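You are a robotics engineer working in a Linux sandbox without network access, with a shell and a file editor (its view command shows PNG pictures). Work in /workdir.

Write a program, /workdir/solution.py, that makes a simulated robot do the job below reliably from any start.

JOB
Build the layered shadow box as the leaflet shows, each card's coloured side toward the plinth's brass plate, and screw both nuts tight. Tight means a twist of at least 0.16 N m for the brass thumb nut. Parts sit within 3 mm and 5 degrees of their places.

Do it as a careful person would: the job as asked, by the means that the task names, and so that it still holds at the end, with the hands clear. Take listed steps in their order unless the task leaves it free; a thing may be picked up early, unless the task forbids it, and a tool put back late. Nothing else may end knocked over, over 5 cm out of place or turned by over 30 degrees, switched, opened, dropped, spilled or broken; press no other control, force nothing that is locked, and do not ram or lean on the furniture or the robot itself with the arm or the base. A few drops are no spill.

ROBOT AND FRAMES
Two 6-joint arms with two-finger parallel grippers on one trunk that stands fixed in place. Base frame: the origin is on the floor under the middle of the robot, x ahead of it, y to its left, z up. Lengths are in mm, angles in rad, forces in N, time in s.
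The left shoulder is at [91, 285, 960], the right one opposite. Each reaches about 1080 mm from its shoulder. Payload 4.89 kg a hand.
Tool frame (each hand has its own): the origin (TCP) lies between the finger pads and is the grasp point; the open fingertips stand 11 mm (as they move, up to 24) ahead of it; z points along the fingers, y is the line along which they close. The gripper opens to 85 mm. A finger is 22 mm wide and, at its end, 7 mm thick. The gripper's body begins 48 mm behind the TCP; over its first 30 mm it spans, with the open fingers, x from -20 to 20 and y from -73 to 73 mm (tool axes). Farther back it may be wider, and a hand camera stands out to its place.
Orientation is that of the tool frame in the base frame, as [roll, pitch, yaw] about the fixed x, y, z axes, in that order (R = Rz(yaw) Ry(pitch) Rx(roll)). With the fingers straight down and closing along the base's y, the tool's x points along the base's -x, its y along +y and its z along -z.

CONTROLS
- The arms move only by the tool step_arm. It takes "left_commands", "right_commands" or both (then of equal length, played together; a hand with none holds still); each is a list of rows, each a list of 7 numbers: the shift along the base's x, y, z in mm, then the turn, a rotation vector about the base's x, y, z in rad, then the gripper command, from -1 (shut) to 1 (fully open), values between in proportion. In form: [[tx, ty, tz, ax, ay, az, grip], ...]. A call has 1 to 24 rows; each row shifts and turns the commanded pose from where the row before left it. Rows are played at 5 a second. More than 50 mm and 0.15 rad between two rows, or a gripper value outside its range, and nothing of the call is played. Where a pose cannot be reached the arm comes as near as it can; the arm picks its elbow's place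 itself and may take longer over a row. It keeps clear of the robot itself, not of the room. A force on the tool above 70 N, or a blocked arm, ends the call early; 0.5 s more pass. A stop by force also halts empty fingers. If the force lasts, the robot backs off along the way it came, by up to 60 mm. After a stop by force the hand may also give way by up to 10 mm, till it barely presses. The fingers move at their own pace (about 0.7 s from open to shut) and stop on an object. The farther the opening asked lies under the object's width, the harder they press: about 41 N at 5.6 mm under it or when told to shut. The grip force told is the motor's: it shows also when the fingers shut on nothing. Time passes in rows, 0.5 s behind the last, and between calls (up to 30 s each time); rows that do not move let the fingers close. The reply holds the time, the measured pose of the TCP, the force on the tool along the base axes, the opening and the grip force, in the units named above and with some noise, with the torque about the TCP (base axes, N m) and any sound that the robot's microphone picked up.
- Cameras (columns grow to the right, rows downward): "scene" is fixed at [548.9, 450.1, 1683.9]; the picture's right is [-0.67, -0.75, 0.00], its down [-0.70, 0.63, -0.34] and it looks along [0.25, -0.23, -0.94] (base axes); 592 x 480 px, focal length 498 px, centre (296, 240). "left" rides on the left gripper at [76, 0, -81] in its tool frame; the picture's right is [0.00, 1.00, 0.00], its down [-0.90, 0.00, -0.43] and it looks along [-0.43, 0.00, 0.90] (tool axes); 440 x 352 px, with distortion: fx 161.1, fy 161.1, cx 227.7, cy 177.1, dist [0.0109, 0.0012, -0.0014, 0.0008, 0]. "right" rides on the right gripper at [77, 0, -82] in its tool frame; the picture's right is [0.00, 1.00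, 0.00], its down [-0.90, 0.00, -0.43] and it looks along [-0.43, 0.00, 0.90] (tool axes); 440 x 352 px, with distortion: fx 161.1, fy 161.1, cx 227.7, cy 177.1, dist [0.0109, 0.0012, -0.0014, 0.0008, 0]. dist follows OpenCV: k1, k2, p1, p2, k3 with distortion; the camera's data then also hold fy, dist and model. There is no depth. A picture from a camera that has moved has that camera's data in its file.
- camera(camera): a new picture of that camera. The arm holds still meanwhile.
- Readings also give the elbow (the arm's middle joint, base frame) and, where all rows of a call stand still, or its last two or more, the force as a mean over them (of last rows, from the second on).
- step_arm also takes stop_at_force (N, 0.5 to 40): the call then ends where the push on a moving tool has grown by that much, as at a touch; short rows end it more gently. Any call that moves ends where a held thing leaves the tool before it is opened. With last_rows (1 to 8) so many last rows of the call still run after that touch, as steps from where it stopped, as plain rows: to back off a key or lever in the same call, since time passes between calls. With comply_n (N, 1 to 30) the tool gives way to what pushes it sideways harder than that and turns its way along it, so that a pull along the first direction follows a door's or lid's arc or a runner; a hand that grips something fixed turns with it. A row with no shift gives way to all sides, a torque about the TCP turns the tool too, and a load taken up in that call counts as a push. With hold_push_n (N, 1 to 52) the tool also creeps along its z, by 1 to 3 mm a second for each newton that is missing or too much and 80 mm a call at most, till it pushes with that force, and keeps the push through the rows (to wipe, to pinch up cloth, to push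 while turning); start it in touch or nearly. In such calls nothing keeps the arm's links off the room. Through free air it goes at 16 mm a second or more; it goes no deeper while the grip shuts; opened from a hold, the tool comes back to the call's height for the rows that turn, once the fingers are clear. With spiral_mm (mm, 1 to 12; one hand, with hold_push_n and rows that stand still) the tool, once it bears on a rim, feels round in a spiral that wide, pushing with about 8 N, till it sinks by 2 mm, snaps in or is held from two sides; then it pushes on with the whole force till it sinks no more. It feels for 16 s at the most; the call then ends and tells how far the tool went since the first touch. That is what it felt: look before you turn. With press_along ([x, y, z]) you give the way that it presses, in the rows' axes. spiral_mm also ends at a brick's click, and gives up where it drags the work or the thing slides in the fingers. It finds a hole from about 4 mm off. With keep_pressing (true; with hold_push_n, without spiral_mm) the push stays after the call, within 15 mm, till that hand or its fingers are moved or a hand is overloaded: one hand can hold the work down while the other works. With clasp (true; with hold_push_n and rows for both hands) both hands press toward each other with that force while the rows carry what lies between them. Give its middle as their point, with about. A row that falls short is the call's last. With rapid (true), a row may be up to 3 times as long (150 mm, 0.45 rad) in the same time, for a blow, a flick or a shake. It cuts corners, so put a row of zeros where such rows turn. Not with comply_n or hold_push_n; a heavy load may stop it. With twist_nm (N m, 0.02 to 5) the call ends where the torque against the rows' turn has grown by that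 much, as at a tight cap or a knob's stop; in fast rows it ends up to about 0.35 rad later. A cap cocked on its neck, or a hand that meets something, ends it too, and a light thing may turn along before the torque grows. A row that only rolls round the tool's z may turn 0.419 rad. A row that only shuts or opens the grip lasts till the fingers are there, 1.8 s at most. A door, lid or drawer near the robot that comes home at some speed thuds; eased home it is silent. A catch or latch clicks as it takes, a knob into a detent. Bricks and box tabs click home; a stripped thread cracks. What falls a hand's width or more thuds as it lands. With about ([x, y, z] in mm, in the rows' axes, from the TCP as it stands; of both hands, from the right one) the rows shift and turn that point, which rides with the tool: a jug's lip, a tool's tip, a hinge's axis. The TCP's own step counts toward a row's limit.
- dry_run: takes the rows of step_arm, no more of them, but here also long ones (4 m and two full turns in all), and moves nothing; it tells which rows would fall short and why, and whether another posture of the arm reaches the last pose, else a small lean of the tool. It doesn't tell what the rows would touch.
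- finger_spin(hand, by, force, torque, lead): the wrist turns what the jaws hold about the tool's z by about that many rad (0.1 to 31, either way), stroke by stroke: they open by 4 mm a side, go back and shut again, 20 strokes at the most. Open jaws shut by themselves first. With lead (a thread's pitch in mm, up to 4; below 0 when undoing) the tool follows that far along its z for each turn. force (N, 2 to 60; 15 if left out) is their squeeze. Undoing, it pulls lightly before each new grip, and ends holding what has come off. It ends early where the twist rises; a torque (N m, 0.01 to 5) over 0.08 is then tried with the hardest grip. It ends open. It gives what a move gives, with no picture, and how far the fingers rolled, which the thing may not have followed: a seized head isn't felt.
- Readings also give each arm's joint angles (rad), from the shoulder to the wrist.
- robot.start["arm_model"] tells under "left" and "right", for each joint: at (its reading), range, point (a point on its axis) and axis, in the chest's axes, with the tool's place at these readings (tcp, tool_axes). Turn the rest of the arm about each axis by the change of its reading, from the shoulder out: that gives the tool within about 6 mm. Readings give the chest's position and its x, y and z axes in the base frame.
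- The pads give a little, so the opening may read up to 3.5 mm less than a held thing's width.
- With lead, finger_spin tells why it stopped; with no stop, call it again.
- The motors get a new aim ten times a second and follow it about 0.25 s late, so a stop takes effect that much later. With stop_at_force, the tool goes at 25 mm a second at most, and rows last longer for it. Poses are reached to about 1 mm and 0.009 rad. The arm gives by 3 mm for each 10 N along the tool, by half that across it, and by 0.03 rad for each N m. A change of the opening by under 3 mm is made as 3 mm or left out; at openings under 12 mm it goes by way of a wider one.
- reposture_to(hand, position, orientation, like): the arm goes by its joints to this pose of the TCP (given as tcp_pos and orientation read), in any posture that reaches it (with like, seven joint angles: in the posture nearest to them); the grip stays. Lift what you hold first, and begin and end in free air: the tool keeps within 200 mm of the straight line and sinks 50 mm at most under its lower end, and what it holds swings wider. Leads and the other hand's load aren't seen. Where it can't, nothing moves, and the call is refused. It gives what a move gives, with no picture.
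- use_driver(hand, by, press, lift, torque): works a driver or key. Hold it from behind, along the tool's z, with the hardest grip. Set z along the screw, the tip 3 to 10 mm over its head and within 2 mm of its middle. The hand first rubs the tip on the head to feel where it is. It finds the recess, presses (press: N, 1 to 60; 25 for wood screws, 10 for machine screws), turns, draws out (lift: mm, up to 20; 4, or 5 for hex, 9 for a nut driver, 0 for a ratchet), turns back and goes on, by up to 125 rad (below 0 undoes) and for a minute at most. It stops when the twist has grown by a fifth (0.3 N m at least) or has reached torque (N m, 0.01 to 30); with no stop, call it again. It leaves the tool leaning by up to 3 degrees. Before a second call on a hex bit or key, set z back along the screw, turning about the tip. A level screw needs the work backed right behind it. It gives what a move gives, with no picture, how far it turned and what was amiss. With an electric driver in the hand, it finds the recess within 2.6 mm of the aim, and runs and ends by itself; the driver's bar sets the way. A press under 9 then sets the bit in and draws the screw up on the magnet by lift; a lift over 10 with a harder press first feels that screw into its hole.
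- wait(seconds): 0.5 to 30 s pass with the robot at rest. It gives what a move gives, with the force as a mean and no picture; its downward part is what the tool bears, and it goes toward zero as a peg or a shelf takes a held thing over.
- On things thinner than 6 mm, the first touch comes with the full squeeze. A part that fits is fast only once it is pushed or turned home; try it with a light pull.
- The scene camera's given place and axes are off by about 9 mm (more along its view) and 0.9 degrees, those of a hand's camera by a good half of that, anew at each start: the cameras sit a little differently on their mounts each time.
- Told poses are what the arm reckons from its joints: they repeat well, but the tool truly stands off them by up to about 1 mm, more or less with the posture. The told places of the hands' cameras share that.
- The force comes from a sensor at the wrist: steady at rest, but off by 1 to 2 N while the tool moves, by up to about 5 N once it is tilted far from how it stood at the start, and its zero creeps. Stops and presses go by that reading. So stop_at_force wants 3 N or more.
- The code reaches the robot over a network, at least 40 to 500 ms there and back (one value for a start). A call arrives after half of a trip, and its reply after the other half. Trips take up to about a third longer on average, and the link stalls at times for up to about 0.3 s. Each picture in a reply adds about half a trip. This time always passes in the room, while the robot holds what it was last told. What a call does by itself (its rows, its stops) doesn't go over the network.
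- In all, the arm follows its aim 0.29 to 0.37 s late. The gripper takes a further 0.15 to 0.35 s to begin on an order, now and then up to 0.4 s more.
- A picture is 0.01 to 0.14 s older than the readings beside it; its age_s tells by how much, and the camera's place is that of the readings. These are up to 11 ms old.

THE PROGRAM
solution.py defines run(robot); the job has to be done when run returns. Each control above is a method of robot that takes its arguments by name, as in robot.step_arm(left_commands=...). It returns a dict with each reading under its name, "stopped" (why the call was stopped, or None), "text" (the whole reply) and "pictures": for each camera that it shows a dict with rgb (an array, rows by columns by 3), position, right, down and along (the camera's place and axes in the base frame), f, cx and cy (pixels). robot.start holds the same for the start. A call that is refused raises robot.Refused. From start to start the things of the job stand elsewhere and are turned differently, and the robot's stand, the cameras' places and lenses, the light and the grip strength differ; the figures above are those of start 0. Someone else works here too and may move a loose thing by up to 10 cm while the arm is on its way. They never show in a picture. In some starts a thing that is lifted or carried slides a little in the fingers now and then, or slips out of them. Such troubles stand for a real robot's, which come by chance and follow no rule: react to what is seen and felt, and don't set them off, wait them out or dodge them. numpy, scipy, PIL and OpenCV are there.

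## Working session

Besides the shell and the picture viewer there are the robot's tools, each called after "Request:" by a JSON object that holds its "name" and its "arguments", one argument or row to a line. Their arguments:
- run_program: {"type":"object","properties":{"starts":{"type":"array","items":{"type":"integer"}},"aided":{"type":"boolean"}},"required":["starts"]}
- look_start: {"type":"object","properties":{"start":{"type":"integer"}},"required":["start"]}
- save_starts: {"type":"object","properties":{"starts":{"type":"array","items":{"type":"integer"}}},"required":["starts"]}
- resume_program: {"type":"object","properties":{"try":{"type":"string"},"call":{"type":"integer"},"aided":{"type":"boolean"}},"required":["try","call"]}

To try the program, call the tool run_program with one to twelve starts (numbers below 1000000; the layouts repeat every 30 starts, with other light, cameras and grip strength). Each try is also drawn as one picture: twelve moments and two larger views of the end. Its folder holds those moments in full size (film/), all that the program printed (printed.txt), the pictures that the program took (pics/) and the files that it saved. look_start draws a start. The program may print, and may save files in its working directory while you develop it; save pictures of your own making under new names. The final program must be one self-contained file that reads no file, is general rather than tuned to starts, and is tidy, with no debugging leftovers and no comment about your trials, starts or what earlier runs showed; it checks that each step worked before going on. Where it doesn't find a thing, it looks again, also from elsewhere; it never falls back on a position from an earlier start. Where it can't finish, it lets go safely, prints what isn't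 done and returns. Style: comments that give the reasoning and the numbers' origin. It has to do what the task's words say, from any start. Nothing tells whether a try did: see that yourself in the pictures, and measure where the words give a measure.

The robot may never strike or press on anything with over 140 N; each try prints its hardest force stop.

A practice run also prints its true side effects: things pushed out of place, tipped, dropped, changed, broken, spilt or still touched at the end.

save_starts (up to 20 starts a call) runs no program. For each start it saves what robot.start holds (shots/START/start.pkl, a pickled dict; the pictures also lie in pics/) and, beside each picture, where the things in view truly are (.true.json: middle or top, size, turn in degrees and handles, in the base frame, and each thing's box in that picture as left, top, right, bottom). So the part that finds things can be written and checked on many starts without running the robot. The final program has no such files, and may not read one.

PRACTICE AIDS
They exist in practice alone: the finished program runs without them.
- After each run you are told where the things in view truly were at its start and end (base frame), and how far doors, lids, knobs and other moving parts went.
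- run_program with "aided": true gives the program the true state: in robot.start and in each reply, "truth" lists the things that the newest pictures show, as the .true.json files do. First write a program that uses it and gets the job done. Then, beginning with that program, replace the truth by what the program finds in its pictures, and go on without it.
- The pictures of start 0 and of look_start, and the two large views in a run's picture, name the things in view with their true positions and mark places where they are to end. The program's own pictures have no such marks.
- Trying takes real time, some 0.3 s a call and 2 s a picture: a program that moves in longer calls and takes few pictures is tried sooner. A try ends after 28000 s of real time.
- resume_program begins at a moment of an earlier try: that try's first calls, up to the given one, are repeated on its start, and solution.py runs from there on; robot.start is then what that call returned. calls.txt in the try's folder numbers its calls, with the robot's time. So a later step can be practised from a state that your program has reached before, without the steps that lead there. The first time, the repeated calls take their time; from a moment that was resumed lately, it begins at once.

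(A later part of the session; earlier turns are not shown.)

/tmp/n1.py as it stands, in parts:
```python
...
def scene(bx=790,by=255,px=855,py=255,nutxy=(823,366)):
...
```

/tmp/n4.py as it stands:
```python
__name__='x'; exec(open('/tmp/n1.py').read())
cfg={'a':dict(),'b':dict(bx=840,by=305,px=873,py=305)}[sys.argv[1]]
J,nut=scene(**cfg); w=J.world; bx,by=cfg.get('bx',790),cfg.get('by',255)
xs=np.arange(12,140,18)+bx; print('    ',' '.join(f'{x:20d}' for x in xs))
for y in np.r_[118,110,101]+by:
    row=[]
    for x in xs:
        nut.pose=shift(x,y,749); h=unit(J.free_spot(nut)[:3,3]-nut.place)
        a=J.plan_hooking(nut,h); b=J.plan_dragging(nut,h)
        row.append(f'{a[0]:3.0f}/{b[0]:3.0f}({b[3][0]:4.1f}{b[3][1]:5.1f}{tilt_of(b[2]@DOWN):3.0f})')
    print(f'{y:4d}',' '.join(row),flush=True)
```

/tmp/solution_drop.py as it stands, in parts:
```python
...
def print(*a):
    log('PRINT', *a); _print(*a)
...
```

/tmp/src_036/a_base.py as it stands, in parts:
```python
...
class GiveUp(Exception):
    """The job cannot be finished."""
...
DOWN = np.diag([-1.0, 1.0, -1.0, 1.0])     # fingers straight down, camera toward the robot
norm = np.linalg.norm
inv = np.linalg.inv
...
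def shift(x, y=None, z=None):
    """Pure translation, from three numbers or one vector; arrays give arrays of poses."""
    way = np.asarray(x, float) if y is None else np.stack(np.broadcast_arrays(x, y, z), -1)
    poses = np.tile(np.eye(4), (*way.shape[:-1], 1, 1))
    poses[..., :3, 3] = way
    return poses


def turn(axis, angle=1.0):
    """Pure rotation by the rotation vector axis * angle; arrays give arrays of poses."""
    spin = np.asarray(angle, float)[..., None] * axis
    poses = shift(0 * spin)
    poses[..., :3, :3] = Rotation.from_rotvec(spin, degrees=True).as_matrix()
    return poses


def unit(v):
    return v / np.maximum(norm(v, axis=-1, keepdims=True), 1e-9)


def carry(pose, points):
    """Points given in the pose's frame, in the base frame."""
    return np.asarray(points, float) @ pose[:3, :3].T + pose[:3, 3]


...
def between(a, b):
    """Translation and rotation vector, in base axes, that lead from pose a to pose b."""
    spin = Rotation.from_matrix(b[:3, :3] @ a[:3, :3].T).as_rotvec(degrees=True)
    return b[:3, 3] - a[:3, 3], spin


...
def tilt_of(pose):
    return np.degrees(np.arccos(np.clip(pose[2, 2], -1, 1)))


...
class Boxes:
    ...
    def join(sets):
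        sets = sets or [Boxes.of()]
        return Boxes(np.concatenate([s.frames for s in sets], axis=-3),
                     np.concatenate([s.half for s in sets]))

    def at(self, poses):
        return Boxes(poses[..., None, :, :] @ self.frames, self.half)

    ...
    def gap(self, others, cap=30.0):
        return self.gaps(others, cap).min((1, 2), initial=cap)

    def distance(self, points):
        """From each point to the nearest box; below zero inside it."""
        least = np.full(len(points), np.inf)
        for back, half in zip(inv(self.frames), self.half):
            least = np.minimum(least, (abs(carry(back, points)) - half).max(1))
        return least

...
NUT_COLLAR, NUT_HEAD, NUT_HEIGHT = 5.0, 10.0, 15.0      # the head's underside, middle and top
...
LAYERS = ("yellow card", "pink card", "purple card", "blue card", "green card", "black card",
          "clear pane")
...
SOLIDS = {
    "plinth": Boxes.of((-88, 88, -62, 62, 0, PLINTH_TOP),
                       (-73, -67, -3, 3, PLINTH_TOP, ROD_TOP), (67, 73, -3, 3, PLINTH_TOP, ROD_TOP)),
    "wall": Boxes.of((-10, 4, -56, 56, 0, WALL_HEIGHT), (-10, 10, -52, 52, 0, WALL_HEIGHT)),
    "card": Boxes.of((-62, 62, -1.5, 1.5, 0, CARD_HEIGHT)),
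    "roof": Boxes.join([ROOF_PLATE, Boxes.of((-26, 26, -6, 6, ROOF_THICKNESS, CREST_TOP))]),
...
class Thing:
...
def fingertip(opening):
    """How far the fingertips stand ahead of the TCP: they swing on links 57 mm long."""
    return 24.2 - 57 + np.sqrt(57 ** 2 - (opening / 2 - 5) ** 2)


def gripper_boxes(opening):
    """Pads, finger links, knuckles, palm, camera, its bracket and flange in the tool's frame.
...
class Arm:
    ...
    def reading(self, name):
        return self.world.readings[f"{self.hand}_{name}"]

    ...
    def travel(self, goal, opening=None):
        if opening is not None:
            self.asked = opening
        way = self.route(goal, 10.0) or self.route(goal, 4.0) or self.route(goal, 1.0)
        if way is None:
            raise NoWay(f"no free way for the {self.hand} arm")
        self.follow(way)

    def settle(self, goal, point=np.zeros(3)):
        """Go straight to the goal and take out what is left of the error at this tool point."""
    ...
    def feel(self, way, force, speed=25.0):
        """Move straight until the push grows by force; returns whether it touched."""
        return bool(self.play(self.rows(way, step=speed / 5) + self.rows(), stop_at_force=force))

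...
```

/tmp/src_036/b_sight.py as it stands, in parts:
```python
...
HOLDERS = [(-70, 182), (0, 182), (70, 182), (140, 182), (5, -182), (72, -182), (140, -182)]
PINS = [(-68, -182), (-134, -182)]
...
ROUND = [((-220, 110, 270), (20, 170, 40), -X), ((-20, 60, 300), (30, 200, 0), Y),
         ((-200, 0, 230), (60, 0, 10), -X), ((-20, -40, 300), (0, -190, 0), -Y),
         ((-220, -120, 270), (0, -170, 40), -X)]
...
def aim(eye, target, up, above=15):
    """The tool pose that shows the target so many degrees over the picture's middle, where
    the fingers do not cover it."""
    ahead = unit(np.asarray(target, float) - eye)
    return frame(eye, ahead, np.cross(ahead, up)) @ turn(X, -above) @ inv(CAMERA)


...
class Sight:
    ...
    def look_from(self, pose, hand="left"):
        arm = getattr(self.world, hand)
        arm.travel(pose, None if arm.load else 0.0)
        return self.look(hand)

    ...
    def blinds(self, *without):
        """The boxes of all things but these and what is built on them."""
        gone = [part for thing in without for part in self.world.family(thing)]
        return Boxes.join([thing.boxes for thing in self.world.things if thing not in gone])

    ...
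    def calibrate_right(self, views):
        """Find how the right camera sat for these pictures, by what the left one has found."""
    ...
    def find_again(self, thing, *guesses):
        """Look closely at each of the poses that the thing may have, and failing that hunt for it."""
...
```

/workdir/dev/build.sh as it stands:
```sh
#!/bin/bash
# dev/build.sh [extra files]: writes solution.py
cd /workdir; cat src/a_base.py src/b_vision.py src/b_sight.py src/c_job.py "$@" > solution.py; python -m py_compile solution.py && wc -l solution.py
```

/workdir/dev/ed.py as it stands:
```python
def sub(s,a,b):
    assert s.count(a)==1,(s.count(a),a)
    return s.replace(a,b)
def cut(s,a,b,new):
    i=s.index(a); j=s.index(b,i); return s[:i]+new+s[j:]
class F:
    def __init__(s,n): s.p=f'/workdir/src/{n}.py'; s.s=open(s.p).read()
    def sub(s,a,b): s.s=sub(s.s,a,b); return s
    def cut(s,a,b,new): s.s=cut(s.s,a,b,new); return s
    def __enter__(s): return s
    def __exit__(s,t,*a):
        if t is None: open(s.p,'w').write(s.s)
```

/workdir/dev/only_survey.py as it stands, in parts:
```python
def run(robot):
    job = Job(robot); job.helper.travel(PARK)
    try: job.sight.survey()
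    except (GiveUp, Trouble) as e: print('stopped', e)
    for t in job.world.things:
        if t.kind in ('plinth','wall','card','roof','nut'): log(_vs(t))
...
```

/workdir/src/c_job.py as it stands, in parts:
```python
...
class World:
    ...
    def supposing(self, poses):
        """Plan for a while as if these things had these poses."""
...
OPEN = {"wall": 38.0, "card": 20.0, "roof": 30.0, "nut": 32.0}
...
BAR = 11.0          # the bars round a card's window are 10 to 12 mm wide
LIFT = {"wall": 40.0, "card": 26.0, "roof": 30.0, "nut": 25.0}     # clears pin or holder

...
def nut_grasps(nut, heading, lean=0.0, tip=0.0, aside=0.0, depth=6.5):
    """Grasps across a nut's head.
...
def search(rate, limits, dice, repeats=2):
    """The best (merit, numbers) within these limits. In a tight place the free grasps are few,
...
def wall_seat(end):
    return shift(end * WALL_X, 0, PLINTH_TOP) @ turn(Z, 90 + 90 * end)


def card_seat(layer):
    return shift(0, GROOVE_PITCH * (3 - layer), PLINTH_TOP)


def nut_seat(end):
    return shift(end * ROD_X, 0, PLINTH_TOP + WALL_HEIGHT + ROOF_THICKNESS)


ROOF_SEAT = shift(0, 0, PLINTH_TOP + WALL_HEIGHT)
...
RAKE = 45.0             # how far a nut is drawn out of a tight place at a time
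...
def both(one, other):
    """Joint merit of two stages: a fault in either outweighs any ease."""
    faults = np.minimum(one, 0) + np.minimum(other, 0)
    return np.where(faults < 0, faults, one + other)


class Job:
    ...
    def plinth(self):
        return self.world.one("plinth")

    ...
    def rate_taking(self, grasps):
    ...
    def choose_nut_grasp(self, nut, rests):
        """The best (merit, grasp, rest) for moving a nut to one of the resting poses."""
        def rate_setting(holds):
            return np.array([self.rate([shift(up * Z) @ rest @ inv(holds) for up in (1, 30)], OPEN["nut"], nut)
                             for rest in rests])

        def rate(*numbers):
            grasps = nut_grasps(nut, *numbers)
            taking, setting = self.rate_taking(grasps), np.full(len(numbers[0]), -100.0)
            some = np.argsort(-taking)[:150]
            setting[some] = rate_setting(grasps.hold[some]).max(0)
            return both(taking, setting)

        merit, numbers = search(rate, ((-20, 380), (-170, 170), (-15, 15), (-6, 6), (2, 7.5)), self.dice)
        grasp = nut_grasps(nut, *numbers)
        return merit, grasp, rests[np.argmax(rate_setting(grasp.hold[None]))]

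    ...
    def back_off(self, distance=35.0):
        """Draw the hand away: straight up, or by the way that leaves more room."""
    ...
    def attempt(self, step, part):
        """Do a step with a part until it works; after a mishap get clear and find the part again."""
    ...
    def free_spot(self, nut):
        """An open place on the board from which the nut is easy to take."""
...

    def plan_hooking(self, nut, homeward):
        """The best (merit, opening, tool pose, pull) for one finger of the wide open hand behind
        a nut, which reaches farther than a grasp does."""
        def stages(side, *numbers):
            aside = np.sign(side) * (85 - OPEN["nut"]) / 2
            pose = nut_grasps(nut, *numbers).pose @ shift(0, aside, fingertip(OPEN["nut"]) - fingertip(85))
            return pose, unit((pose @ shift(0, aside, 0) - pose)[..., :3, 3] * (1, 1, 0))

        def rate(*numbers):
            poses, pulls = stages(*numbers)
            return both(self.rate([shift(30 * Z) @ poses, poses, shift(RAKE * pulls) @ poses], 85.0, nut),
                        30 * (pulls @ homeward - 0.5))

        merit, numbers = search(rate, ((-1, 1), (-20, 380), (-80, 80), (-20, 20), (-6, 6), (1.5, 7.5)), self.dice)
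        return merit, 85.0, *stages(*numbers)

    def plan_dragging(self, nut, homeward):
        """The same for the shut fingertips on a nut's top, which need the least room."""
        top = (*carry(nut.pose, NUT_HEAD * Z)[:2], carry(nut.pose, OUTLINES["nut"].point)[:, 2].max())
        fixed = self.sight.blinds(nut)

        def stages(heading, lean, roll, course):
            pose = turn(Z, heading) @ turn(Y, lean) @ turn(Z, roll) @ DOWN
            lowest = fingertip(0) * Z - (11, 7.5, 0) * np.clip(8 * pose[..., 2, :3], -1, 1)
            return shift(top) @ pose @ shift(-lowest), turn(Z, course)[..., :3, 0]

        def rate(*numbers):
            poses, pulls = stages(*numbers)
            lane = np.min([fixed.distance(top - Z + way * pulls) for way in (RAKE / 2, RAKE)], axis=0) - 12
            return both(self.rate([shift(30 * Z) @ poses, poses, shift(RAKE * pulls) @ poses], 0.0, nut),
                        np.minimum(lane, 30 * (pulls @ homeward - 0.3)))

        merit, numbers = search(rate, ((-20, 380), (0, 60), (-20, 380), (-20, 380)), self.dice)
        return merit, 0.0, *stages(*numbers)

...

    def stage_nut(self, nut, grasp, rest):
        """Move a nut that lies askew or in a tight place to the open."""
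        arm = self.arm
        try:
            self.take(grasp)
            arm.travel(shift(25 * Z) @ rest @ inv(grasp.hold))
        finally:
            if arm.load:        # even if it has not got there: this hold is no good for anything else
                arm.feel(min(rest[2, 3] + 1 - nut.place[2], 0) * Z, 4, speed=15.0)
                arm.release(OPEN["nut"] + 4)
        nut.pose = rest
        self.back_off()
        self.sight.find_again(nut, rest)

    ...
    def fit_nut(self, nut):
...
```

```bash
cd /workdir; export OMP_NUM_THREADS=1 OPENBLAS_NUM_THREADS=1
cat > dev/lane.py <<'E'


# ---- development only: the last nut of try 036_start450, from the true places
def run(robot):
    job = Job(robot); w, sight = job.world, job.sight
    B = shift(790, 255, 749); P = shift(855, 255, 749) @ turn(Z, -90)
    w.things = [Thing('board','board',B),Thing('table','table',B@shift(0,0,-9)),Thing('leaflet','leaflet',B@shift(188.5,0,-9)@turn(Y,-60))]
    w.things += [Thing('holder','holder',B@shift(x,y,0)@turn(Z,90)) for x,y in HOLDERS]+[Thing('pin','pin',B@shift(x,y,0)) for x,y in PINS]
    w.things.append(Thing('plinth','plinth',P))
    for n,k,s in [('wall','wall',wall_seat(1)),('wall','wall',wall_seat(-1)),('roof','roof',ROOF_SEAT),('nut','nut',nut_seat(-1))]+[(n,'card',card_seat(i)) for i,n in enumerate(LAYERS)]:
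        t=Thing(n,k,P@s); w.things.append(t); w.built[t]=s
    nut=Thing('nut','nut',shift(823,366,749)); w.things.append(nut)
    views = [sight.look_from(aim(carry(B, eye), carry(B, target), up)) for eye, target, up in (ROUND[0], ROUND[2], ROUND[4])]
    sight.calibrate_right(views)
    sight.find_again(nut, nut.pose); print('nut', nut.place)
    if PUSH:
        def poses(x): return shift(x,366,758)@turn(Z,-3)@turn(Y,-52)@turn(Z,-88)@DOWN@shift(-fingertip(0)*Z)
        job.arm.travel(poses(790), 0.0); job.arm.feel((PUSH-790-17)*X, 10); job.arm.feel(-30*X, 10); job.back_off()
        sight.find_again(nut, shift(PUSH,366,749)); print('nut', nut.place, tilt_of(nut.pose))
    _f = sight.find_again
    def f(t, *g): _f(t, *g); print('found', t.name, t.place, round(tilt_of(t.pose)))
    sight.find_again = f
    job.seats[nut] = nut_seat(1)
    def spin(*a): raise GiveUp('on the rod')
    job.spin = spin
    try: job.attempt(job.fit_nut, nut)
    except GiveUp as e: print(e)
PUSH = 0
np.set_printoptions(precision=1, suppress=True)
E
dev/build.sh dev/lane.py
```

```text
2856 solution.py
```

Request:
{"name": "resume_program", "arguments": {
  "try": "036_start450",
  "call": 341
}}

```text
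start 450: the program ran to its end; ended at 4735 s after 1086 calls; force stops 0; side effects: none; picture: runs/037_start450/film.png
truly, at the start (base frame, mm): weighted plinth middle [855.0, 255.0, 820.0], turned -90.0 degrees; grooved side wall middle [719.0, 73.0, 799.0], turned 180.0 degrees; grooved side wall middle [659.0, 73.0, 799.0], turned 0.0 degrees; yellow sky card middle [790.0, 437.0, 799.0], turned -90.0 degrees; pink mountain card middle [795.0, 73.0, 799.0], turned -90.0 degrees; purple hill card middle [930.0, 437.0, 799.0], turned -90.0 degrees; blue sail card middle [930.0, 73.0, 799.0], turned -90.0 degrees; green tree card middle [860.0, 437.0, 799.0], turned -90.0 degrees; black grass card middle [720.0, 437.0, 799.0], turned -90.0 degrees; clear pane middle [862.0, 73.0, 799.0], turned -90.0 degrees; crested roof middle [694.0, 255.0, 768.0], turned -90.0 degrees; brass thumb nut middle [635.0, 558.0, 747.0], turned 175.0 degrees; brass thumb nut middle [822.0, 420.0, 756.0], turned 10.0 degrees
truly, at the end (base frame, mm): weighted plinth middle [855.0, 255.0, 820.0], turned -90.0 degrees; grooved side wall middle [855.0, 188.0, 819.0], turned 90.0 degrees; grooved side wall middle [855.0, 322.0, 819.0], turned -90.0 degrees; yellow sky card middle [897.0, 255.0, 819.0], turned -90.0 degrees; pink mountain card middle [883.0, 256.0, 819.0], turned -90.0 degrees; purple hill card middle [869.0, 256.0, 819.0], turned -90.0 degrees; blue sail card middle [855.0, 255.0, 819.0], turned -90.0 degrees; green tree card middle [841.0, 256.0, 819.0], turned -90.0 degrees; black grass card middle [827.0, 256.0, 819.0], turned -90.0 degrees; clear pane middle [813.0, 255.0, 819.0], turned -90.0 degrees; crested roof middle [855.0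, 255.0, 889.0], turned -89.0 degrees; brass thumb nut middle [855.0, 325.0, 885.0], turned 25.0 degrees; brass thumb nut middle [817.0, 361.0, 759.0], turned -29.0 degrees; cream project board middle [790.0, 255.0, 754.0], turned -90.0 degrees; shadow box leaflet middle [1079.0, 255.0, 873.0], turned -90.0 degrees
n, because the nut does not come to stand upright.
found nut [820.5 358.7 752.1] 32
touch [ 0.2  0.1 -3.7] [-0.6, -0.7, 2.9]
pulled [-44.4   6.6  -5.8] [0.2, -0.3, 2.7]
found nut [821.4 360.4 752.5] 36
touch [-1.  -0.5 -3.8] [0.1, -0.6, 2.3]
pulled [-45.5   6.4  -5.4] [0.1, -0.4, 2.4]
found nut [819.9 359.3 752.3] 33
touch [ 0.4 -0.6 -4.4] [-0.3, -0.6, 2.9]
pulled [-44.6   5.6  -6. ] [-0.3, -0.4, 2.4]
found nut [821.4 361.3 752.5] 36
touch [ 0.1  0.5 -4.1] [0.3, -1.0, 2.7]
pulled [-43.1   9.9  -5.5] [0.3, -0.4, 2.6]
found nut [820.2 360.1 752. ] 31
touch [ 0.1 -1.4 -4.5] [-0.5, -0.8, 2.8]
pulled [-42.5   8.8  -5.9] [-0.2, -1.4, 2.6]
found nut [821.2 360.8 752.4] 35
touch [-0.5 -0.1 -4.5] [0.2, -0.4, 2.4]
pulled [-43.4   9.7  -5.9] [-0.6, -0.9, 2.4]
found nut [821.2 358.7 752.6] 37
Trying again, because the nut does not come to stand upright.
found nut [821.6 359.  752.7] 38
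touch [ 0.8  0.1 -4.1] [-0.2, -0.7, 2.6]
pulled [-42.8   9.7  -5.7] [-0.2, -0.5, 2.6]
found nut [820.4 359.4 752.2] 32
touch [ 0.3  0.2 -3.5] [-0.6, -0.7, 2.8]
pulled [-44.5   8.1  -5.3] [-0.4, -0.7, 2.1]
found nut [820.8 359.  752.5] 35
touch [-0.   0.4 -4.3] [-0.3, -0.7, 2.6]
pulled [-43.3   9.5  -5.4] [-0.1, -0.5, 2.4]
found nut [820.2 358.8 752.2] 32
touch [-0.4 -0.3 -3.5] [-0.4, -0.4, 2.8]
pulled [-45.    8.2  -5.7] [0.0, -0.6, 2.5]
found nut [820.9 359.6 752.3] 34
touch [ 0.4 -0.  -4.2] [-0.3, -0.4, 2.4]
pulled [-45.2   8.2  -5. ] [-0.1, -0.5, 2.7]
found nut [821.6 360.3 752.6] 37
touch [ 0.3 -0.2 -3.6] [-0.1, -0.5, 2.4]
pulled [-44.9   8.   -5.3] [-0.2, -0.6, 2.2]
found nut [819.7 358.3 752. ] 31
Trying again, because the nut does not come to stand upright.
found nut [820.9 359.9 752.4] 35
touch [-0.7 -0.2 -4.4] [-0.1, -0.1, 2.3]
pulled [-45.2   6.3  -5.7] [0.0, -0.2, 2.4]
found nut [820.2 358.6 752.2] 33
touch [-0.3  0.1 -3.6] [-0.1, -0.2, 2.4]
pulled [-43.1  11.7  -5.5] [-0.1, -0.2, 2.3]
found nut [821.  360.8 752.3] 34
touch [-0.4 -0.4 -3.2] [0.0, -0.1, 2.4]
pulled [-45.1   7.1  -5.1] [0.4, -0.3, 2.0]
found nut [820.  358.9 752. ] 31
touch [ 0.4 -0.1 -4.2] [0.6, -0.1, 2.1]
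pulled [-44.7   6.1  -6.3] [0.2, -0.2, 2.2]
found nut [821.2 361.2 752.3] 34
touch [-0.  -0.3 -4.6] [0.0, -0.2, 2.3]
pulled [-44.8   6.2  -5.9] [0.4, -0.2, 2.4]
found nut [820.2 359.  752.1] 31
touch [-0.1 -0.1 -4.1] [0.4, -0.3, 2.2]
pulled [-43.4  11.4  -5.9] [1.0, -0.3, 2.0]
found nut [820.2 359.1 752.1] 31
Trying again, because the nut does not come to stand upright.
ten attempts with the nut have failed
```

```bash
cd /workdir/runs/037_start450; head -24 printed.txt; ls pics | head -40 | tr '\n' ' '; python - <<'E'
import cv2,numpy as np,glob
ims=[]
for f in sorted(glob.glob('pics/*_left.png'))[:16][4:]:
    im=cv2.imread(f); cv2.putText(im,f[5:9],(4,14),0,.5,(0,255,255),1); ims.append(im)
cv2.imwrite('/tmp/v.png',np.vstack([np.hstack(ims[i:i+4]) for i in range(0,12,4)]))
E
```

```text
nut [821.9 366.3 749. ]
touch [ 0.4 -0.5 -3.4] [-0.2, -0.2, 2.9]
pulled [-42.4  -9.5  -4.7] [0.4, -0.3, 1.6]
found nut [821.9 366.2 749. ] 0
touch [-0.2 -0.1 -2.7] [-0.2, 0.2, 4.2]
pulled [-44.7  -6.6  -5.7] [-0.2, 0.1, 1.7]
found nut [822.7 365.8 749. ] 0
touch [ 0.7 -0.6 -3.4] [-0.4, -1.2, 4.4]
pulled [-44.2  -1.8  -5.7] [-0.4, -0.2, 1.6]
found nut [822.5 366.1 749. ] 0
touch [-0.2 -0.3 -2.8] [0.7, -0.1, 4.4]
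pulled [-45.   -4.9  -4.9] [0.3, -0.4, 1.7]
found nut [822.6 364.6 749. ] 0
touch [-0.6  0.4 -2.4] [-0.2, -1.1, 4.4]
pulled [-45.7   0.6  -5.5] [-0.5, -0.5, 1.4]
found nut [822.7 364.6 749. ] 0
touch [-0.2 -0.  -2.8] [-0.5, -0.4, 4.5]
pulled [-45.6  -2.9  -5.4] [0.0, -0.3, 2.3]
found nut [822.9 366.4 749. ] 0
Trying again, because the nut does not come to stand upright.
found nut [822.2 366.1 749. ] 0
touch [-0.4  0.5 -2.3] [-0.3, -1.1, 5.1]
pulled [-44.4  -6.2  -6.4] [0.0, -0.6, 1.8]
found nut [823.4 366.5 749. ] 0
1002_left.json 1002_left.png 1012_left.json 1012_left.png 1014_left.json 1014_left.png 1016_left.json 1016_left.png 1019_left.json 1019_left.png 1027_left.json 1027_left.png 1029_left.json 1029_left.png 1031_left.json 1031_left.png 1034_left.json 1034_left.png 1046_left.json 1046_left.png 1048_left.json 1048_left.png 1050_left.json 1050_left.png 1053_left.json 1053_left.png 1058_left.json 1058_left.png 1061_left.json 1061_left.png 1071_left.json 1071_left.png 1073_left.json 1073_left.png 1075_left.json 1075_left.png 1078_left.json 1078_left.png 1088_left.json 1088_left.png 
```

View /tmp/v.png

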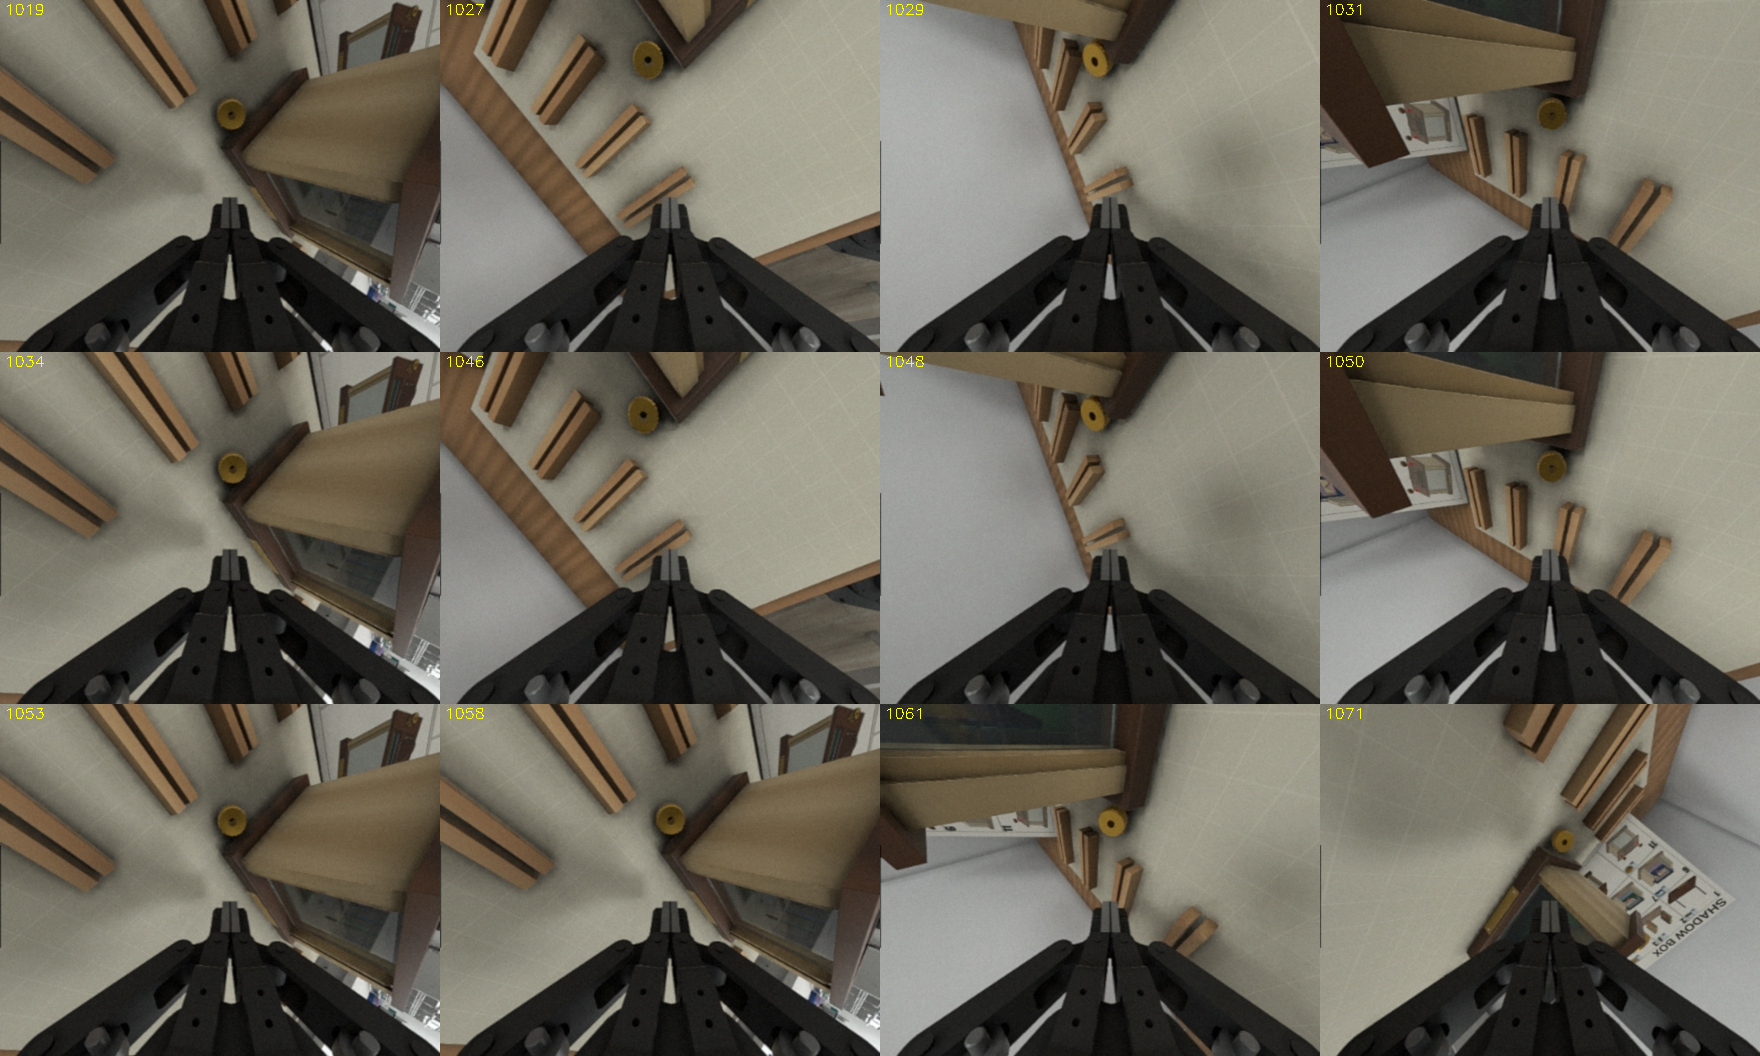

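```bash
cd /workdir; export OMP_NUM_THREADS=1 OPENBLAS_NUM_THREADS=1
python - <<'E'
s=open('src/c_job.py').read()
a=s.index('    def plan_hooking(self'); b=s.index('    def stage_nut(self')
s=s[:a]+'''    def plan_wide_rake(self, nut, homeward):
        """The best (merit, opening, tool pose, pull) for one finger of the wide open hand behind
        a nut, which reaches farther than a grasp does."""
        def stages(side, *numbers):
            aside = np.sign(side) * (85 - OPEN["nut"]) / 2
            pose = nut_grasps(nut, *numbers).pose @ shift(0, aside, fingertip(OPEN["nut"]) - fingertip(85))
            return pose, unit((pose @ shift(0, aside, 0) - pose)[..., :3, 3] * (1, 1, 0))

        def rate(*numbers):
            poses, pulls = stages(*numbers)
            return both(self.rate([shift(30 * Z) @ poses, poses, shift(RAKE * pulls) @ poses], 85.0, nut),
                        30 * (pulls @ homeward - 0.5))

        merit, numbers = search(rate, ((-1, 1), (-20, 380), (-80, 80), (-20, 20), (-6, 6), (1.5, 7.5)), self.dice)
        return merit, 85.0, *stages(*numbers)

    def plan_narrow_rake(self, nut, homeward):
        """The same for the shut fingers, which fit into the lane between the box and the holders.
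        Their lowest edge goes down behind the nut's head."""
        head, fixed = carry(nut.pose, NUT_HEAD * Z), self.sight.blinds(nut)

        def stages(heading, lean, roll, course, behind, under):
            pose = turn(Z, heading) @ turn(Y, lean) @ turn(Z, roll) @ DOWN
            lowest = fingertip(0) * Z - (11, 7.5, 0) * np.clip(8 * pose[..., 2, :3], -1, 1)
            edge = shift(head) @ turn(Z, course) @ shift(-behind, 0, -under)
            return shift(edge[..., :3, 3]) @ pose @ shift(-lowest), edge[..., :3, 0]

        def rate(*numbers):
            poses, pulls = stages(*numbers)
            lane = np.min([fixed.distance(head + 3 * Z + way * pulls) for way in (RAKE / 2, RAKE)], axis=0) - 12
            clear = gripper_boxes(0.0).at(poses).gap(nut.boxes, 0.0) + 2     # the nut's box is square
            return both(self.rate([shift(30 * Z) @ poses, poses, shift(RAKE * pulls) @ poses], 0.0, nut),
                        np.min([lane, clear, 30 * (pulls @ homeward - 0.3)], axis=0))

        merit, numbers = search(rate, ((-20, 380), (0, 60), (-20, 380), (-20, 380), (14, 30), (2, 5)), self.dice)
        return merit, 0.0, *stages(*numbers)

    def rake(self, nut):
        """Draw a nut that cannot be grasped toward the open."""
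        arm, homeward = self.arm, unit(self.free_spot(nut)[:3, 3] - nut.place)
        plan = self.plan_wide_rake(nut, homeward)
        if plan[0] < 0:
            plan = max(plan, self.plan_narrow_rake(nut, homeward), key=first)
        merit, opening, pose, pull = plan
        if merit < -4:      # the hand's boxes have about that much air in their corners
            raise GiveUp("a nut lies where the fingers cannot get at it")
        arm.travel(shift(30 * Z) @ pose, opening)
        arm.settle(shift(30 * Z) @ pose)
        arm.feel(between(arm.pose, pose)[0], 4, speed=10.0)
        print('touch', round(merit), opening, round(tilt_of(pose@DOWN)), pull, between(pose, arm.pose)[0], arm.reading('ft_force'))
        arm.feel(RAKE * pull, 6, speed=15.0)
        print('pulled', between(pose, arm.pose)[0], arm.reading('ft_force'))
        guess = shift(between(pose, arm.pose)[0] * (1, 1, 0)) @ nut.pose
        self.back_off()
        self.sight.find_again(nut, guess)

'''+s[b:]
open('src/c_job.py','w').write(s)
s=open('dev/lane.py').read()
s=s.replace("job.attempt(job.fit_nut, nut)","job.fit_nut(nut)").replace("except GiveUp as e","except (GiveUp, Trouble) as e")
open('dev/lane.py','w').write(s)
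E
sed -i 's/plan_hooking/plan_wide_rake/; s/plan_dragging/plan_narrow_rake/; s/np.arange(12,140,18)/np.arange(12,90,14)/' /tmp/n4.py
(timeout 560 python /tmp/n4.py a > /tmp/n2a.txt 2>&1 &  timeout 560 python /tmp/n4.py b > /tmp/n2b.txt 2>&1; wait); cat /tmp/n2a.txt /tmp/n2b.txt; dev/build.sh dev/lane.py
```

```text
                      802                  816                  830                  844                  858                  872
 373  48/ 50(-0.9 -0.5 43)  -0/ 48(-0.8 -0.6 44)  -5/ 35(-1.0  0.0 48)  -6/ -2(-1.0 -0.1 59)  -7/ -2(-1.0 -0.2 53)  -7/ -3(-0.9 -0.4 45)
 365  45/ 49(-0.9 -0.4 40)  -2/ 47(-0.9 -0.4 42)  -7/ -0(-1.0 -0.2 47) -10/ -1(-1.0 -0.2 52) -10/ -4(-1.0 -0.2 51) -11/-10(-1.0 -0.2 45)
 356  47/ 45(-1.0 -0.2 60)  -3/ -1(-1.0 -0.1 50)  -7/ -4(-1.0 -0.0 51) -12/-10(-1.0 -0.0 60) -15/-12(-1.0 -0.0 13) -15/-12(-1.0 -0.1 56)
                      852                  866                  880                  894                  908                  922
 423  -2/ 39(-1.0 -0.2 46)  -2/ -0(-1.0 -0.3 48)  -2/ -3(-1.0 -0.1 30)  -3/ -3(-1.0 -0.0 29)  -3/ -3(-1.0 -0.3 51)  -3/ -3(-1.0 -0.2 45)
 415  -6/ 35(-1.0 -0.2 45)  -6/ -1(-1.0 -0.2 50)  -7/ -4(-1.0 -0.2 53)  -7/-12(-1.0  0.0 14)  -7/ -8(-1.0 -0.2 46)  -8/ -6(-1.0 -0.2 53)
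 406  -8/ -6(-1.0 -0.1 56) -11/ -8(-1.0 -0.0 51) -11/ -9(-1.0 -0.0 53) -12/-13(-1.0  0.1 17) -12/-13(-1.0 -0.0 42) -12/-11(-1.0  0.1 15)
2856 solution.py
```

Request:
{"name": "resume_program", "arguments": {
  "try": "036_start450",
  "call": 341
}}

```text
start 450: the program ran to its end; ended at 1068 s after 46 calls; force stops 0; side effects: none; picture: runs/038_start450/film.png
truly, at the start (base frame, mm): weighted plinth middle [855.0, 255.0, 820.0], turned -90.0 degrees; grooved side wall middle [719.0, 73.0, 799.0], turned 180.0 degrees; grooved side wall middle [659.0, 73.0, 799.0], turned 0.0 degrees; yellow sky card middle [790.0, 437.0, 799.0], turned -90.0 degrees; pink mountain card middle [795.0, 73.0, 799.0], turned -90.0 degrees; purple hill card middle [930.0, 437.0, 799.0], turned -90.0 degrees; blue sail card middle [930.0, 73.0, 799.0], turned -90.0 degrees; green tree card middle [860.0, 437.0, 799.0], turned -90.0 degrees; black grass card middle [720.0, 437.0, 799.0], turned -90.0 degrees; clear pane middle [862.0, 73.0, 799.0], turned -90.0 degrees; crested roof middle [694.0, 255.0, 768.0], turned -90.0 degrees; brass thumb nut middle [635.0, 558.0, 747.0], turned 175.0 degrees; brass thumb nut middle [822.0, 420.0, 756.0], turned 10.0 degrees
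truly, at the end (base frame, mm): weighted plinth middle [855.0, 255.0, 820.0], turned -90.0 degrees; grooved side wall middle [855.0, 188.0, 819.0], turned 90.0 degrees; grooved side wall middle [855.0, 322.0, 819.0], turned -90.0 degrees; yellow sky card middle [897.0, 255.0, 819.0], turned -90.0 degrees; pink mountain card middle [883.0, 255.0, 819.0], turned -90.0 degrees; purple hill card middle [869.0, 256.0, 819.0], turned -90.0 degrees; blue sail card middle [855.0, 255.0, 819.0], turned -90.0 degrees; green tree card middle [841.0, 256.0, 819.0], turned -90.0 degrees; black grass card middle [827.0, 256.0, 819.0], turned -90.0 degrees; clear pane middle [813.0, 255.0, 819.0], turned -90.0 degrees; crested roof middle [856.0, 255.0, 889.0], turned -90.0 degrees; brass thumb nut middle [855.0, 325.0, 885.0], turned 25.0 degrees; brass thumb nut middle [712.0, 296.0, 756.0], turned 94.0 degrees; cream project board middle [790.0, 255.0, 754.0], turned -90.0 degrees; shadow box leaflet middle [1079.0, 255.0, 873.0], turned -90.0 degrees
nut [821.6 366.3 749. ]
touch 37 0.0 51 [-1.  -0.1  0. ] [-0.3 -0.  11.4] [0.0, -0.1, 1.3]
pulled [-44.9  -3.9  12. ] [0.5, -0.1, 1.3]
found nut [821.1 366.  749. ] 0
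touch 43 0.0 50 [-0.9 -0.4  0. ] [ 0.2 -0.1 -0.3] [-0.5, 0.0, 2.3]
pulled [-31.7 -13.6  -0.2] [-0.7, -0.2, 1.5]
found nut [792.4 354.2 749. ] 0
the nut slipped out of the fingers
```

```bash
cd /workdir; export OMP_NUM_THREADS=1 OPENBLAS_NUM_THREADS=1
python - <<'E'
s=open('src/c_job.py').read()
a=s.index('    def plan_wide_rake(self'); b=s.index('    def stage_nut(self')
s=s[:a]+'''    def plan_hooking(self, nut):
        """The best (merit, opening, tool pose, way) for drawing a nut toward the open with one
        finger of the wide open hand, which reaches farther than a grasp does."""
        homeward = unit(self.free_spot(nut)[:3, 3] - nut.place)

        def stages(side, *numbers):
            aside = np.sign(side) * (85 - OPEN["nut"]) / 2
            pose = nut_grasps(nut, *numbers).pose @ shift(0, aside, fingertip(OPEN["nut"]) - fingertip(85))
            return pose, RAKE * unit((pose @ shift(0, aside, 0) - pose)[..., :3, 3] * (1, 1, 0))

        def rate(*numbers):
            poses, ways = stages(*numbers)
            return both(self.rate([shift(30 * Z) @ poses, poses, shift(ways) @ poses], 85.0, nut),
                        30 * (unit(ways) @ homeward - 0.5))

        merit, numbers = search(rate, ((-1, 1), (-20, 380), (-80, 80), (-20, 20), (-6, 6), (1.5, 7.5)), self.dice)
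        return merit, 85.0, *stages(*numbers)

    def plan_pushing(self, nut):
        """The same for pushing it with the shut fingers, to wherever it is easier to grasp. They
        fit into the lane between the box and the holders. Their lowest edge goes behind its head."""
        head, fixed = carry(nut.pose, NUT_HEAD * Z), self.sight.blinds(nut)

        def ease(way):
            with self.world.supposing({nut: shift(way) @ nut.pose}):
                return search(lambda *numbers: self.rate_taking(nut_grasps(nut, *numbers)),
                              NUT_GRASPS, self.dice, 0)[0]

        def lane(ways):
            return np.min([fixed.distance(head + 3 * Z + share * ways) for share in (0.3, 0.6, 1)], axis=0) - 12

        def stages(heading, lean, roll, course, behind, under):
            pose = turn(Z, heading) @ turn(Y, lean) @ turn(Z, roll) @ DOWN
            lowest = fingertip(0) * Z - (11, 7.5, 0) * np.clip(8 * pose[..., 2, :3], -1, 1)
            edge = shift(head) @ turn(Z, course) @ shift(-behind, 0, -under)
            return shift(edge[..., :3, 3]) @ pose @ shift(-lowest), RAKE * edge[..., :3, 0]

        def rate(*numbers):
            poses, ways = stages(*numbers)
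            clear = gripper_boxes(0.0).at(poses).gap(nut.boxes, 0.0) + 2     # the nut's box is square
            free = both(self.rate([shift(30 * Z) @ poses, poses, shift(ways) @ poses], 0.0, nut),
                        np.minimum(lane(ways), clear))
            return both(free, np.interp(numbers[3], courses, gains, period=360))

        courses, now = np.arange(0, 360, 15), ease(0 * X)
        gains = [ease(way) - now - 2 if lane(way[None]) > -4 else -10 for way in RAKE * turn(Z, courses)[:, :3, 0]]
        merit, numbers = search(rate, ((-20, 380), (0, 65), (-20, 380), (-20, 380), (13, 30), (2, 5)), self.dice)
        return merit, 0.0, *stages(*numbers)

    def rake(self, nut):
        """Move a nut that cannot be grasped where it lies."""
        arm, plan = self.arm, self.plan_hooking(nut)
        merit, opening, pose, way = plan if plan[0] > 0 else max(plan, self.plan_pushing(nut), key=first)
        if merit < -4:      # the hand's boxes have about that much air in their corners
            raise GiveUp("a nut lies where the fingers cannot get at it")
        arm.travel(shift(30 * Z) @ pose, opening)
        arm.settle(shift(30 * Z) @ pose)
        arm.feel(between(arm.pose, pose)[0], 4, speed=10.0)
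        print('touch', round(merit), opening, round(tilt_of(pose@DOWN)), way, between(pose, arm.pose)[0], arm.reading('ft_force'))
        arm.feel(way, 6, speed=15.0)
        print('pulled', between(pose, arm.pose)[0], arm.reading('ft_force'))
        guess = shift(between(pose, arm.pose)[0] * (1, 1, 0)) @ nut.pose
        self.back_off()
        self.sight.find_again(nut, guess)

'''+s[b:]
s=s.replace("search(rate, ((-20, 380), (-170, 170), (-15, 15), (-6, 6), (2, 7.5)), self.dice)","search(rate, NUT_GRASPS, self.dice)")
s=s.replace('''LIFT = {"wall"''','''NUT_GRASPS = (-20, 380), (-170, 170), (-15, 15), (-6, 6), (2, 7.5)     # the limits of nut_grasps
LIFT = {"wall"''')
open('src/c_job.py','w').write(s)
E
cat > /tmp/n4.py <<'E'
__name__='x'; exec(open('/tmp/n1.py').read())
cfg={'a':dict(),'b':dict(bx=840,by=305,px=873,py=305)}[sys.argv[1]]
J,nut=scene(**cfg); w=J.world; bx,by=cfg.get('bx',790),cfg.get('by',255)
xs=np.arange(-30,50,15)+cfg.get('px',855); print('    ',' '.join(f'{x:16d}' for x in xs))
t=time.time()
for y in np.r_[118,110,102]+by:
    row=[]
    for x in xs:
        nut.pose=shift(x,y,749)
        b=J.plan_pushing(nut)
        row.append(f'{b[0]:4.0f}({b[3][0]:3.0f}{b[3][1]:4.0f}{tilt_of(b[2]@DOWN):3.0f})')
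    print(f'{y:4d}',' '.join(row),round(time.time()-t),flush=True)
E
(timeout 570 python /tmp/n4.py a > /tmp/n2a.txt 2>&1 &  timeout 570 python /tmp/n4.py b > /tmp/n2b.txt 2>&1; wait); cat /tmp/n2a.txt /tmp/n2b.txt
```

```text
                  825              840              855              870              885              900
 373   78(-44 -11 55)   45( 44   8 52)   72( 44  12 57)   74( 45   2 46)   -1( 45   4 48)   -2( 45  -0 51) 106
 365   -0(-44  -9 50)   -0( 43  13 55)   43( 45   3 57)   -2( 44  10 51)   -4( 45  -0 46)   -4( 45  -1 51) 232
 357   43( 42  15 55)   -1( 44  10 52)   -2( 45  -1 52)   -5( 45   0 61)   -7( 43  13 59)   -8( 44  11 61) 339
                  843              858              873              888              903              918
 423   86(-44  -9 54)   59( 44   7 48)   40( 45   2 43)   59( 44   7 47)   58( 45  -6 48)   -1( 45   0 48) 100
 415   70( 40  21 50)   43( 43  12 58)   41( 45   3 57)   40( 45   6 50)   -2( 45  -1 48)   -3( 45  -3 48) 215
 407   44( 40  20 51)   -2( 43  12 53)   -1( 45  -1 51)   -4( 44   7 52)   -5( 45   4 51)   -7( 45  -1 51) 333
```

```bash
cd /workdir; python - <<'E'
s=open('dev/lane.py').read()
s=s.replace("    try: job.fit_nut(nut)","""    _r = job.rake; n = [0]
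    def r(nut):
        n[0] += 1
        if n[0] > 7: raise GiveUp('seven rakes')
        _r(nut)
    job.rake = r
    try: job.attempt(job.fit_nut, nut)""").replace("PUSH = 0","PUSH = 852")
open('dev/lane.py','w').write(s)
E
dev/build.sh dev/lane.py
```

```text
2872 solution.py
```

Request:
{"name": "resume_program", "arguments": {
  "try": "036_start450",
  "call": 341
}}

```text
start 450: the program ran to its end; ended at 1093 s after 47 calls; force stops 0; side effects: none; picture: runs/039_start450/film.png
truly, at the start (base frame, mm): weighted plinth middle [855.0, 255.0, 820.0], turned -90.0 degrees; grooved side wall middle [719.0, 73.0, 799.0], turned 180.0 degrees; grooved side wall middle [659.0, 73.0, 799.0], turned 0.0 degrees; yellow sky card middle [790.0, 437.0, 799.0], turned -90.0 degrees; pink mountain card middle [795.0, 73.0, 799.0], turned -90.0 degrees; purple hill card middle [930.0, 437.0, 799.0], turned -90.0 degrees; blue sail card middle [930.0, 73.0, 799.0], turned -90.0 degrees; green tree card middle [860.0, 437.0, 799.0], turned -90.0 degrees; black grass card middle [720.0, 437.0, 799.0], turned -90.0 degrees; clear pane middle [862.0, 73.0, 799.0], turned -90.0 degrees; crested roof middle [694.0, 255.0, 768.0], turned -90.0 degrees; brass thumb nut middle [635.0, 558.0, 747.0], turned 175.0 degrees; brass thumb nut middle [822.0, 420.0, 756.0], turned 10.0 degrees
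truly, at the end (base frame, mm): weighted plinth middle [855.0, 255.0, 820.0], turned -90.0 degrees; grooved side wall middle [855.0, 188.0, 819.0], turned 90.0 degrees; grooved side wall middle [855.0, 322.0, 819.0], turned -90.0 degrees; yellow sky card middle [897.0, 255.0, 819.0], turned -90.0 degrees; pink mountain card middle [883.0, 256.0, 819.0], turned -90.0 degrees; purple hill card middle [869.0, 256.0, 819.0], turned -90.0 degrees; blue sail card middle [855.0, 255.0, 819.0], turned -90.0 degrees; green tree card middle [841.0, 256.0, 819.0], turned -90.0 degrees; black grass card middle [827.0, 256.0, 819.0], turned -90.0 degrees; clear pane middle [813.0, 255.0, 819.0], turned -90.0 degrees; crested roof middle [855.0, 255.0, 889.0], turned -89.0 degrees; brass thumb nut middle [855.0, 325.0, 885.0], turned 25.0 degrees; brass thumb nut middle [896.0, 365.0, 756.0], turned 6.0 degrees; cream project board middle [790.0, 255.0, 754.0], turned -90.0 degrees; shadow box leaflet middle [1079.0, 255.0, 873.0], turned -90.0 degrees
nut [821.6 366.3 749. ]
nut [849.6 364.9 749. ] 0.0
touch 42 0.0 50 [45.  -0.4  0. ] [-0.4  0.5 -0.2] [-0.3, -0.2, 1.9]
pulled [43.8  0.3  1.1] [-2.4, 0.2, 4.0]
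found nut [881.5 363.9 749. ] 0
touch -4 0.0 52 [43.8 10.3  0. ] [ 0.2 -0.2 -0.8] [-0.6, -0.4, 2.0]
pulled [24.2  6.  -0.4] [-0.2, -0.4, 1.5]
found nut [896.  364.3 749. ] 0
a nut lies where the fingers cannot get at it
```

```bash
cd /workdir; export OMP_NUM_THREADS=1 OPENBLAS_NUM_THREADS=1
python - <<'E'
s=open('src/c_job.py').read()
a=s.index('    def plan_pushing(self'); b=s.index('    def rake(self')
s=s[:a]+'''    def plan_pushing(self, nut):
        """The same for pushing it away from the box with the shut fingers, which fit into the lane
        between the box and the holders. Their lowest edge goes down behind the nut's head."""
        head, fixed = carry(nut.pose, NUT_HEAD * Z), self.sight.blinds(nut)

        def from_box(points):
            return norm(np.maximum(abs(carry(inv(self.plinth.pose), points)) - SOLIDS["plinth"].half[0], 0), axis=-1)

        def stages(heading, lean, roll, course, length, behind, under):
            pose = turn(Z, heading) @ turn(Y, lean) @ turn(Z, roll) @ DOWN
            lowest = fingertip(0) * Z - (11, 7.5, 0) * np.clip(8 * pose[..., 2, :3], -1, 1)
            edge = shift(head) @ turn(Z, course) @ shift(-behind, 0, -under)
            return shift(edge[..., :3, 3]) @ pose @ shift(-lowest), (edge @ shift(length, 0, 0) - edge)[..., :3, 3]

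        def rate(*numbers):
            poses, ways = stages(*numbers)
            ends = head + ways - (numbers[5] - 13)[:, None] * unit(ways)
            lane = np.min([fixed.distance(head + 3 * Z + share * (ends - head)) for share in (0.3, 0.6, 1)], axis=0)
            clear = gripper_boxes(0.0).at(poses).gap(nut.boxes, 0.0) + 2     # the nut's box is square
            free = both(self.rate([shift(30 * Z) @ poses, poses, shift(ways) @ poses], 0.0, nut),
                        np.minimum(lane - 12, clear))
            return both(free, from_box(ends) - from_box(head) - 10)

        limits = (-20, 380), (0, 65), (-20, 380), (-20, 380), (20, 90), (13, 30), (2, 5)
        merit, numbers = search(rate, limits, self.dice)
        return merit, 0.0, *stages(*numbers)

'''+s[b:]
s=s.replace("search(rate, NUT_GRASPS, self.dice)","search(rate, ((-20, 380), (-170, 170), (-15, 15), (-6, 6), (2, 7.5)), self.dice)")
s=s.replace('''NUT_GRASPS = (-20, 380), (-170, 170), (-15, 15), (-6, 6), (2, 7.5)     # the limits of nut_grasps
''','')
open('src/c_job.py','w').write(s)
E
(timeout 570 python /tmp/n4.py a > /tmp/n2a.txt 2>&1 &  timeout 570 python /tmp/n4.py b > /tmp/n2b.txt 2>&1; wait); cat /tmp/n2a.txt /tmp/n2b.txt
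```

```text
                  825              840              855              870              885              900
 373   42(-83  -6 50)   37( 60  15 49)   40( 62  22 49)   37( 44  16 48)   -1( 72   2 50)   -2( 82  -1 49) 17
 365   50( 35  18 53)   -0( 48  16 58)   -2( 55  14 52)   -2( 42  13 52)   -5( 78  15 55)   -5( 59  -0 51) 47
 357   41( 45  16 48)   -1( 54  15 54)   -5( 80  22 57)   -6( 55  10 58)   -9( 67  16 58)  -10( 58  16 62) 67
                  843              858              873              888              903              918
 423   53( 54  20 49)   53( 34  31 61)   -1( 86  15 50)   -2( 63  13 50)   -3( 67   4 52)   -2( 66  -1 50) 25
 415   64( 49  43 62)   46( 53  17 57)   40( 89  10 49)   -0( 70  10 50)   -2( 71  -2 49)   -3( 65  -2 49) 48
 407   46( 55  18 50)   -1( 53  13 56)   -3( 50  16 58)   -3( 76   7 51)  -11( 41  11 61)   -8( 51  -0 59) 71
```

```bash
cd /workdir; python - <<'E'
exec(open('/workdir/dev/ed.py').read())
with F('c_job') as f:
    f.sub('''            free = both(self.rate([shift(30 * Z) @ poses, poses, shift(ways) @ poses], 0.0, nut),
                        np.minimum(lane - 12, clear))
            return both(free, from_box(ends) - from_box(head) - 10)
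''','''            free = self.rate([shift(way) @ poses for way in (30 * Z, 0 * Z, ways / 2, ways)], 0.0, nut)
            return both(both(free, np.minimum(lane - 12, clear)), from_box(ends) - from_box(head) - 10)
''')
E
dev/build.sh dev/lane.py
```

```text
2866 solution.py
```

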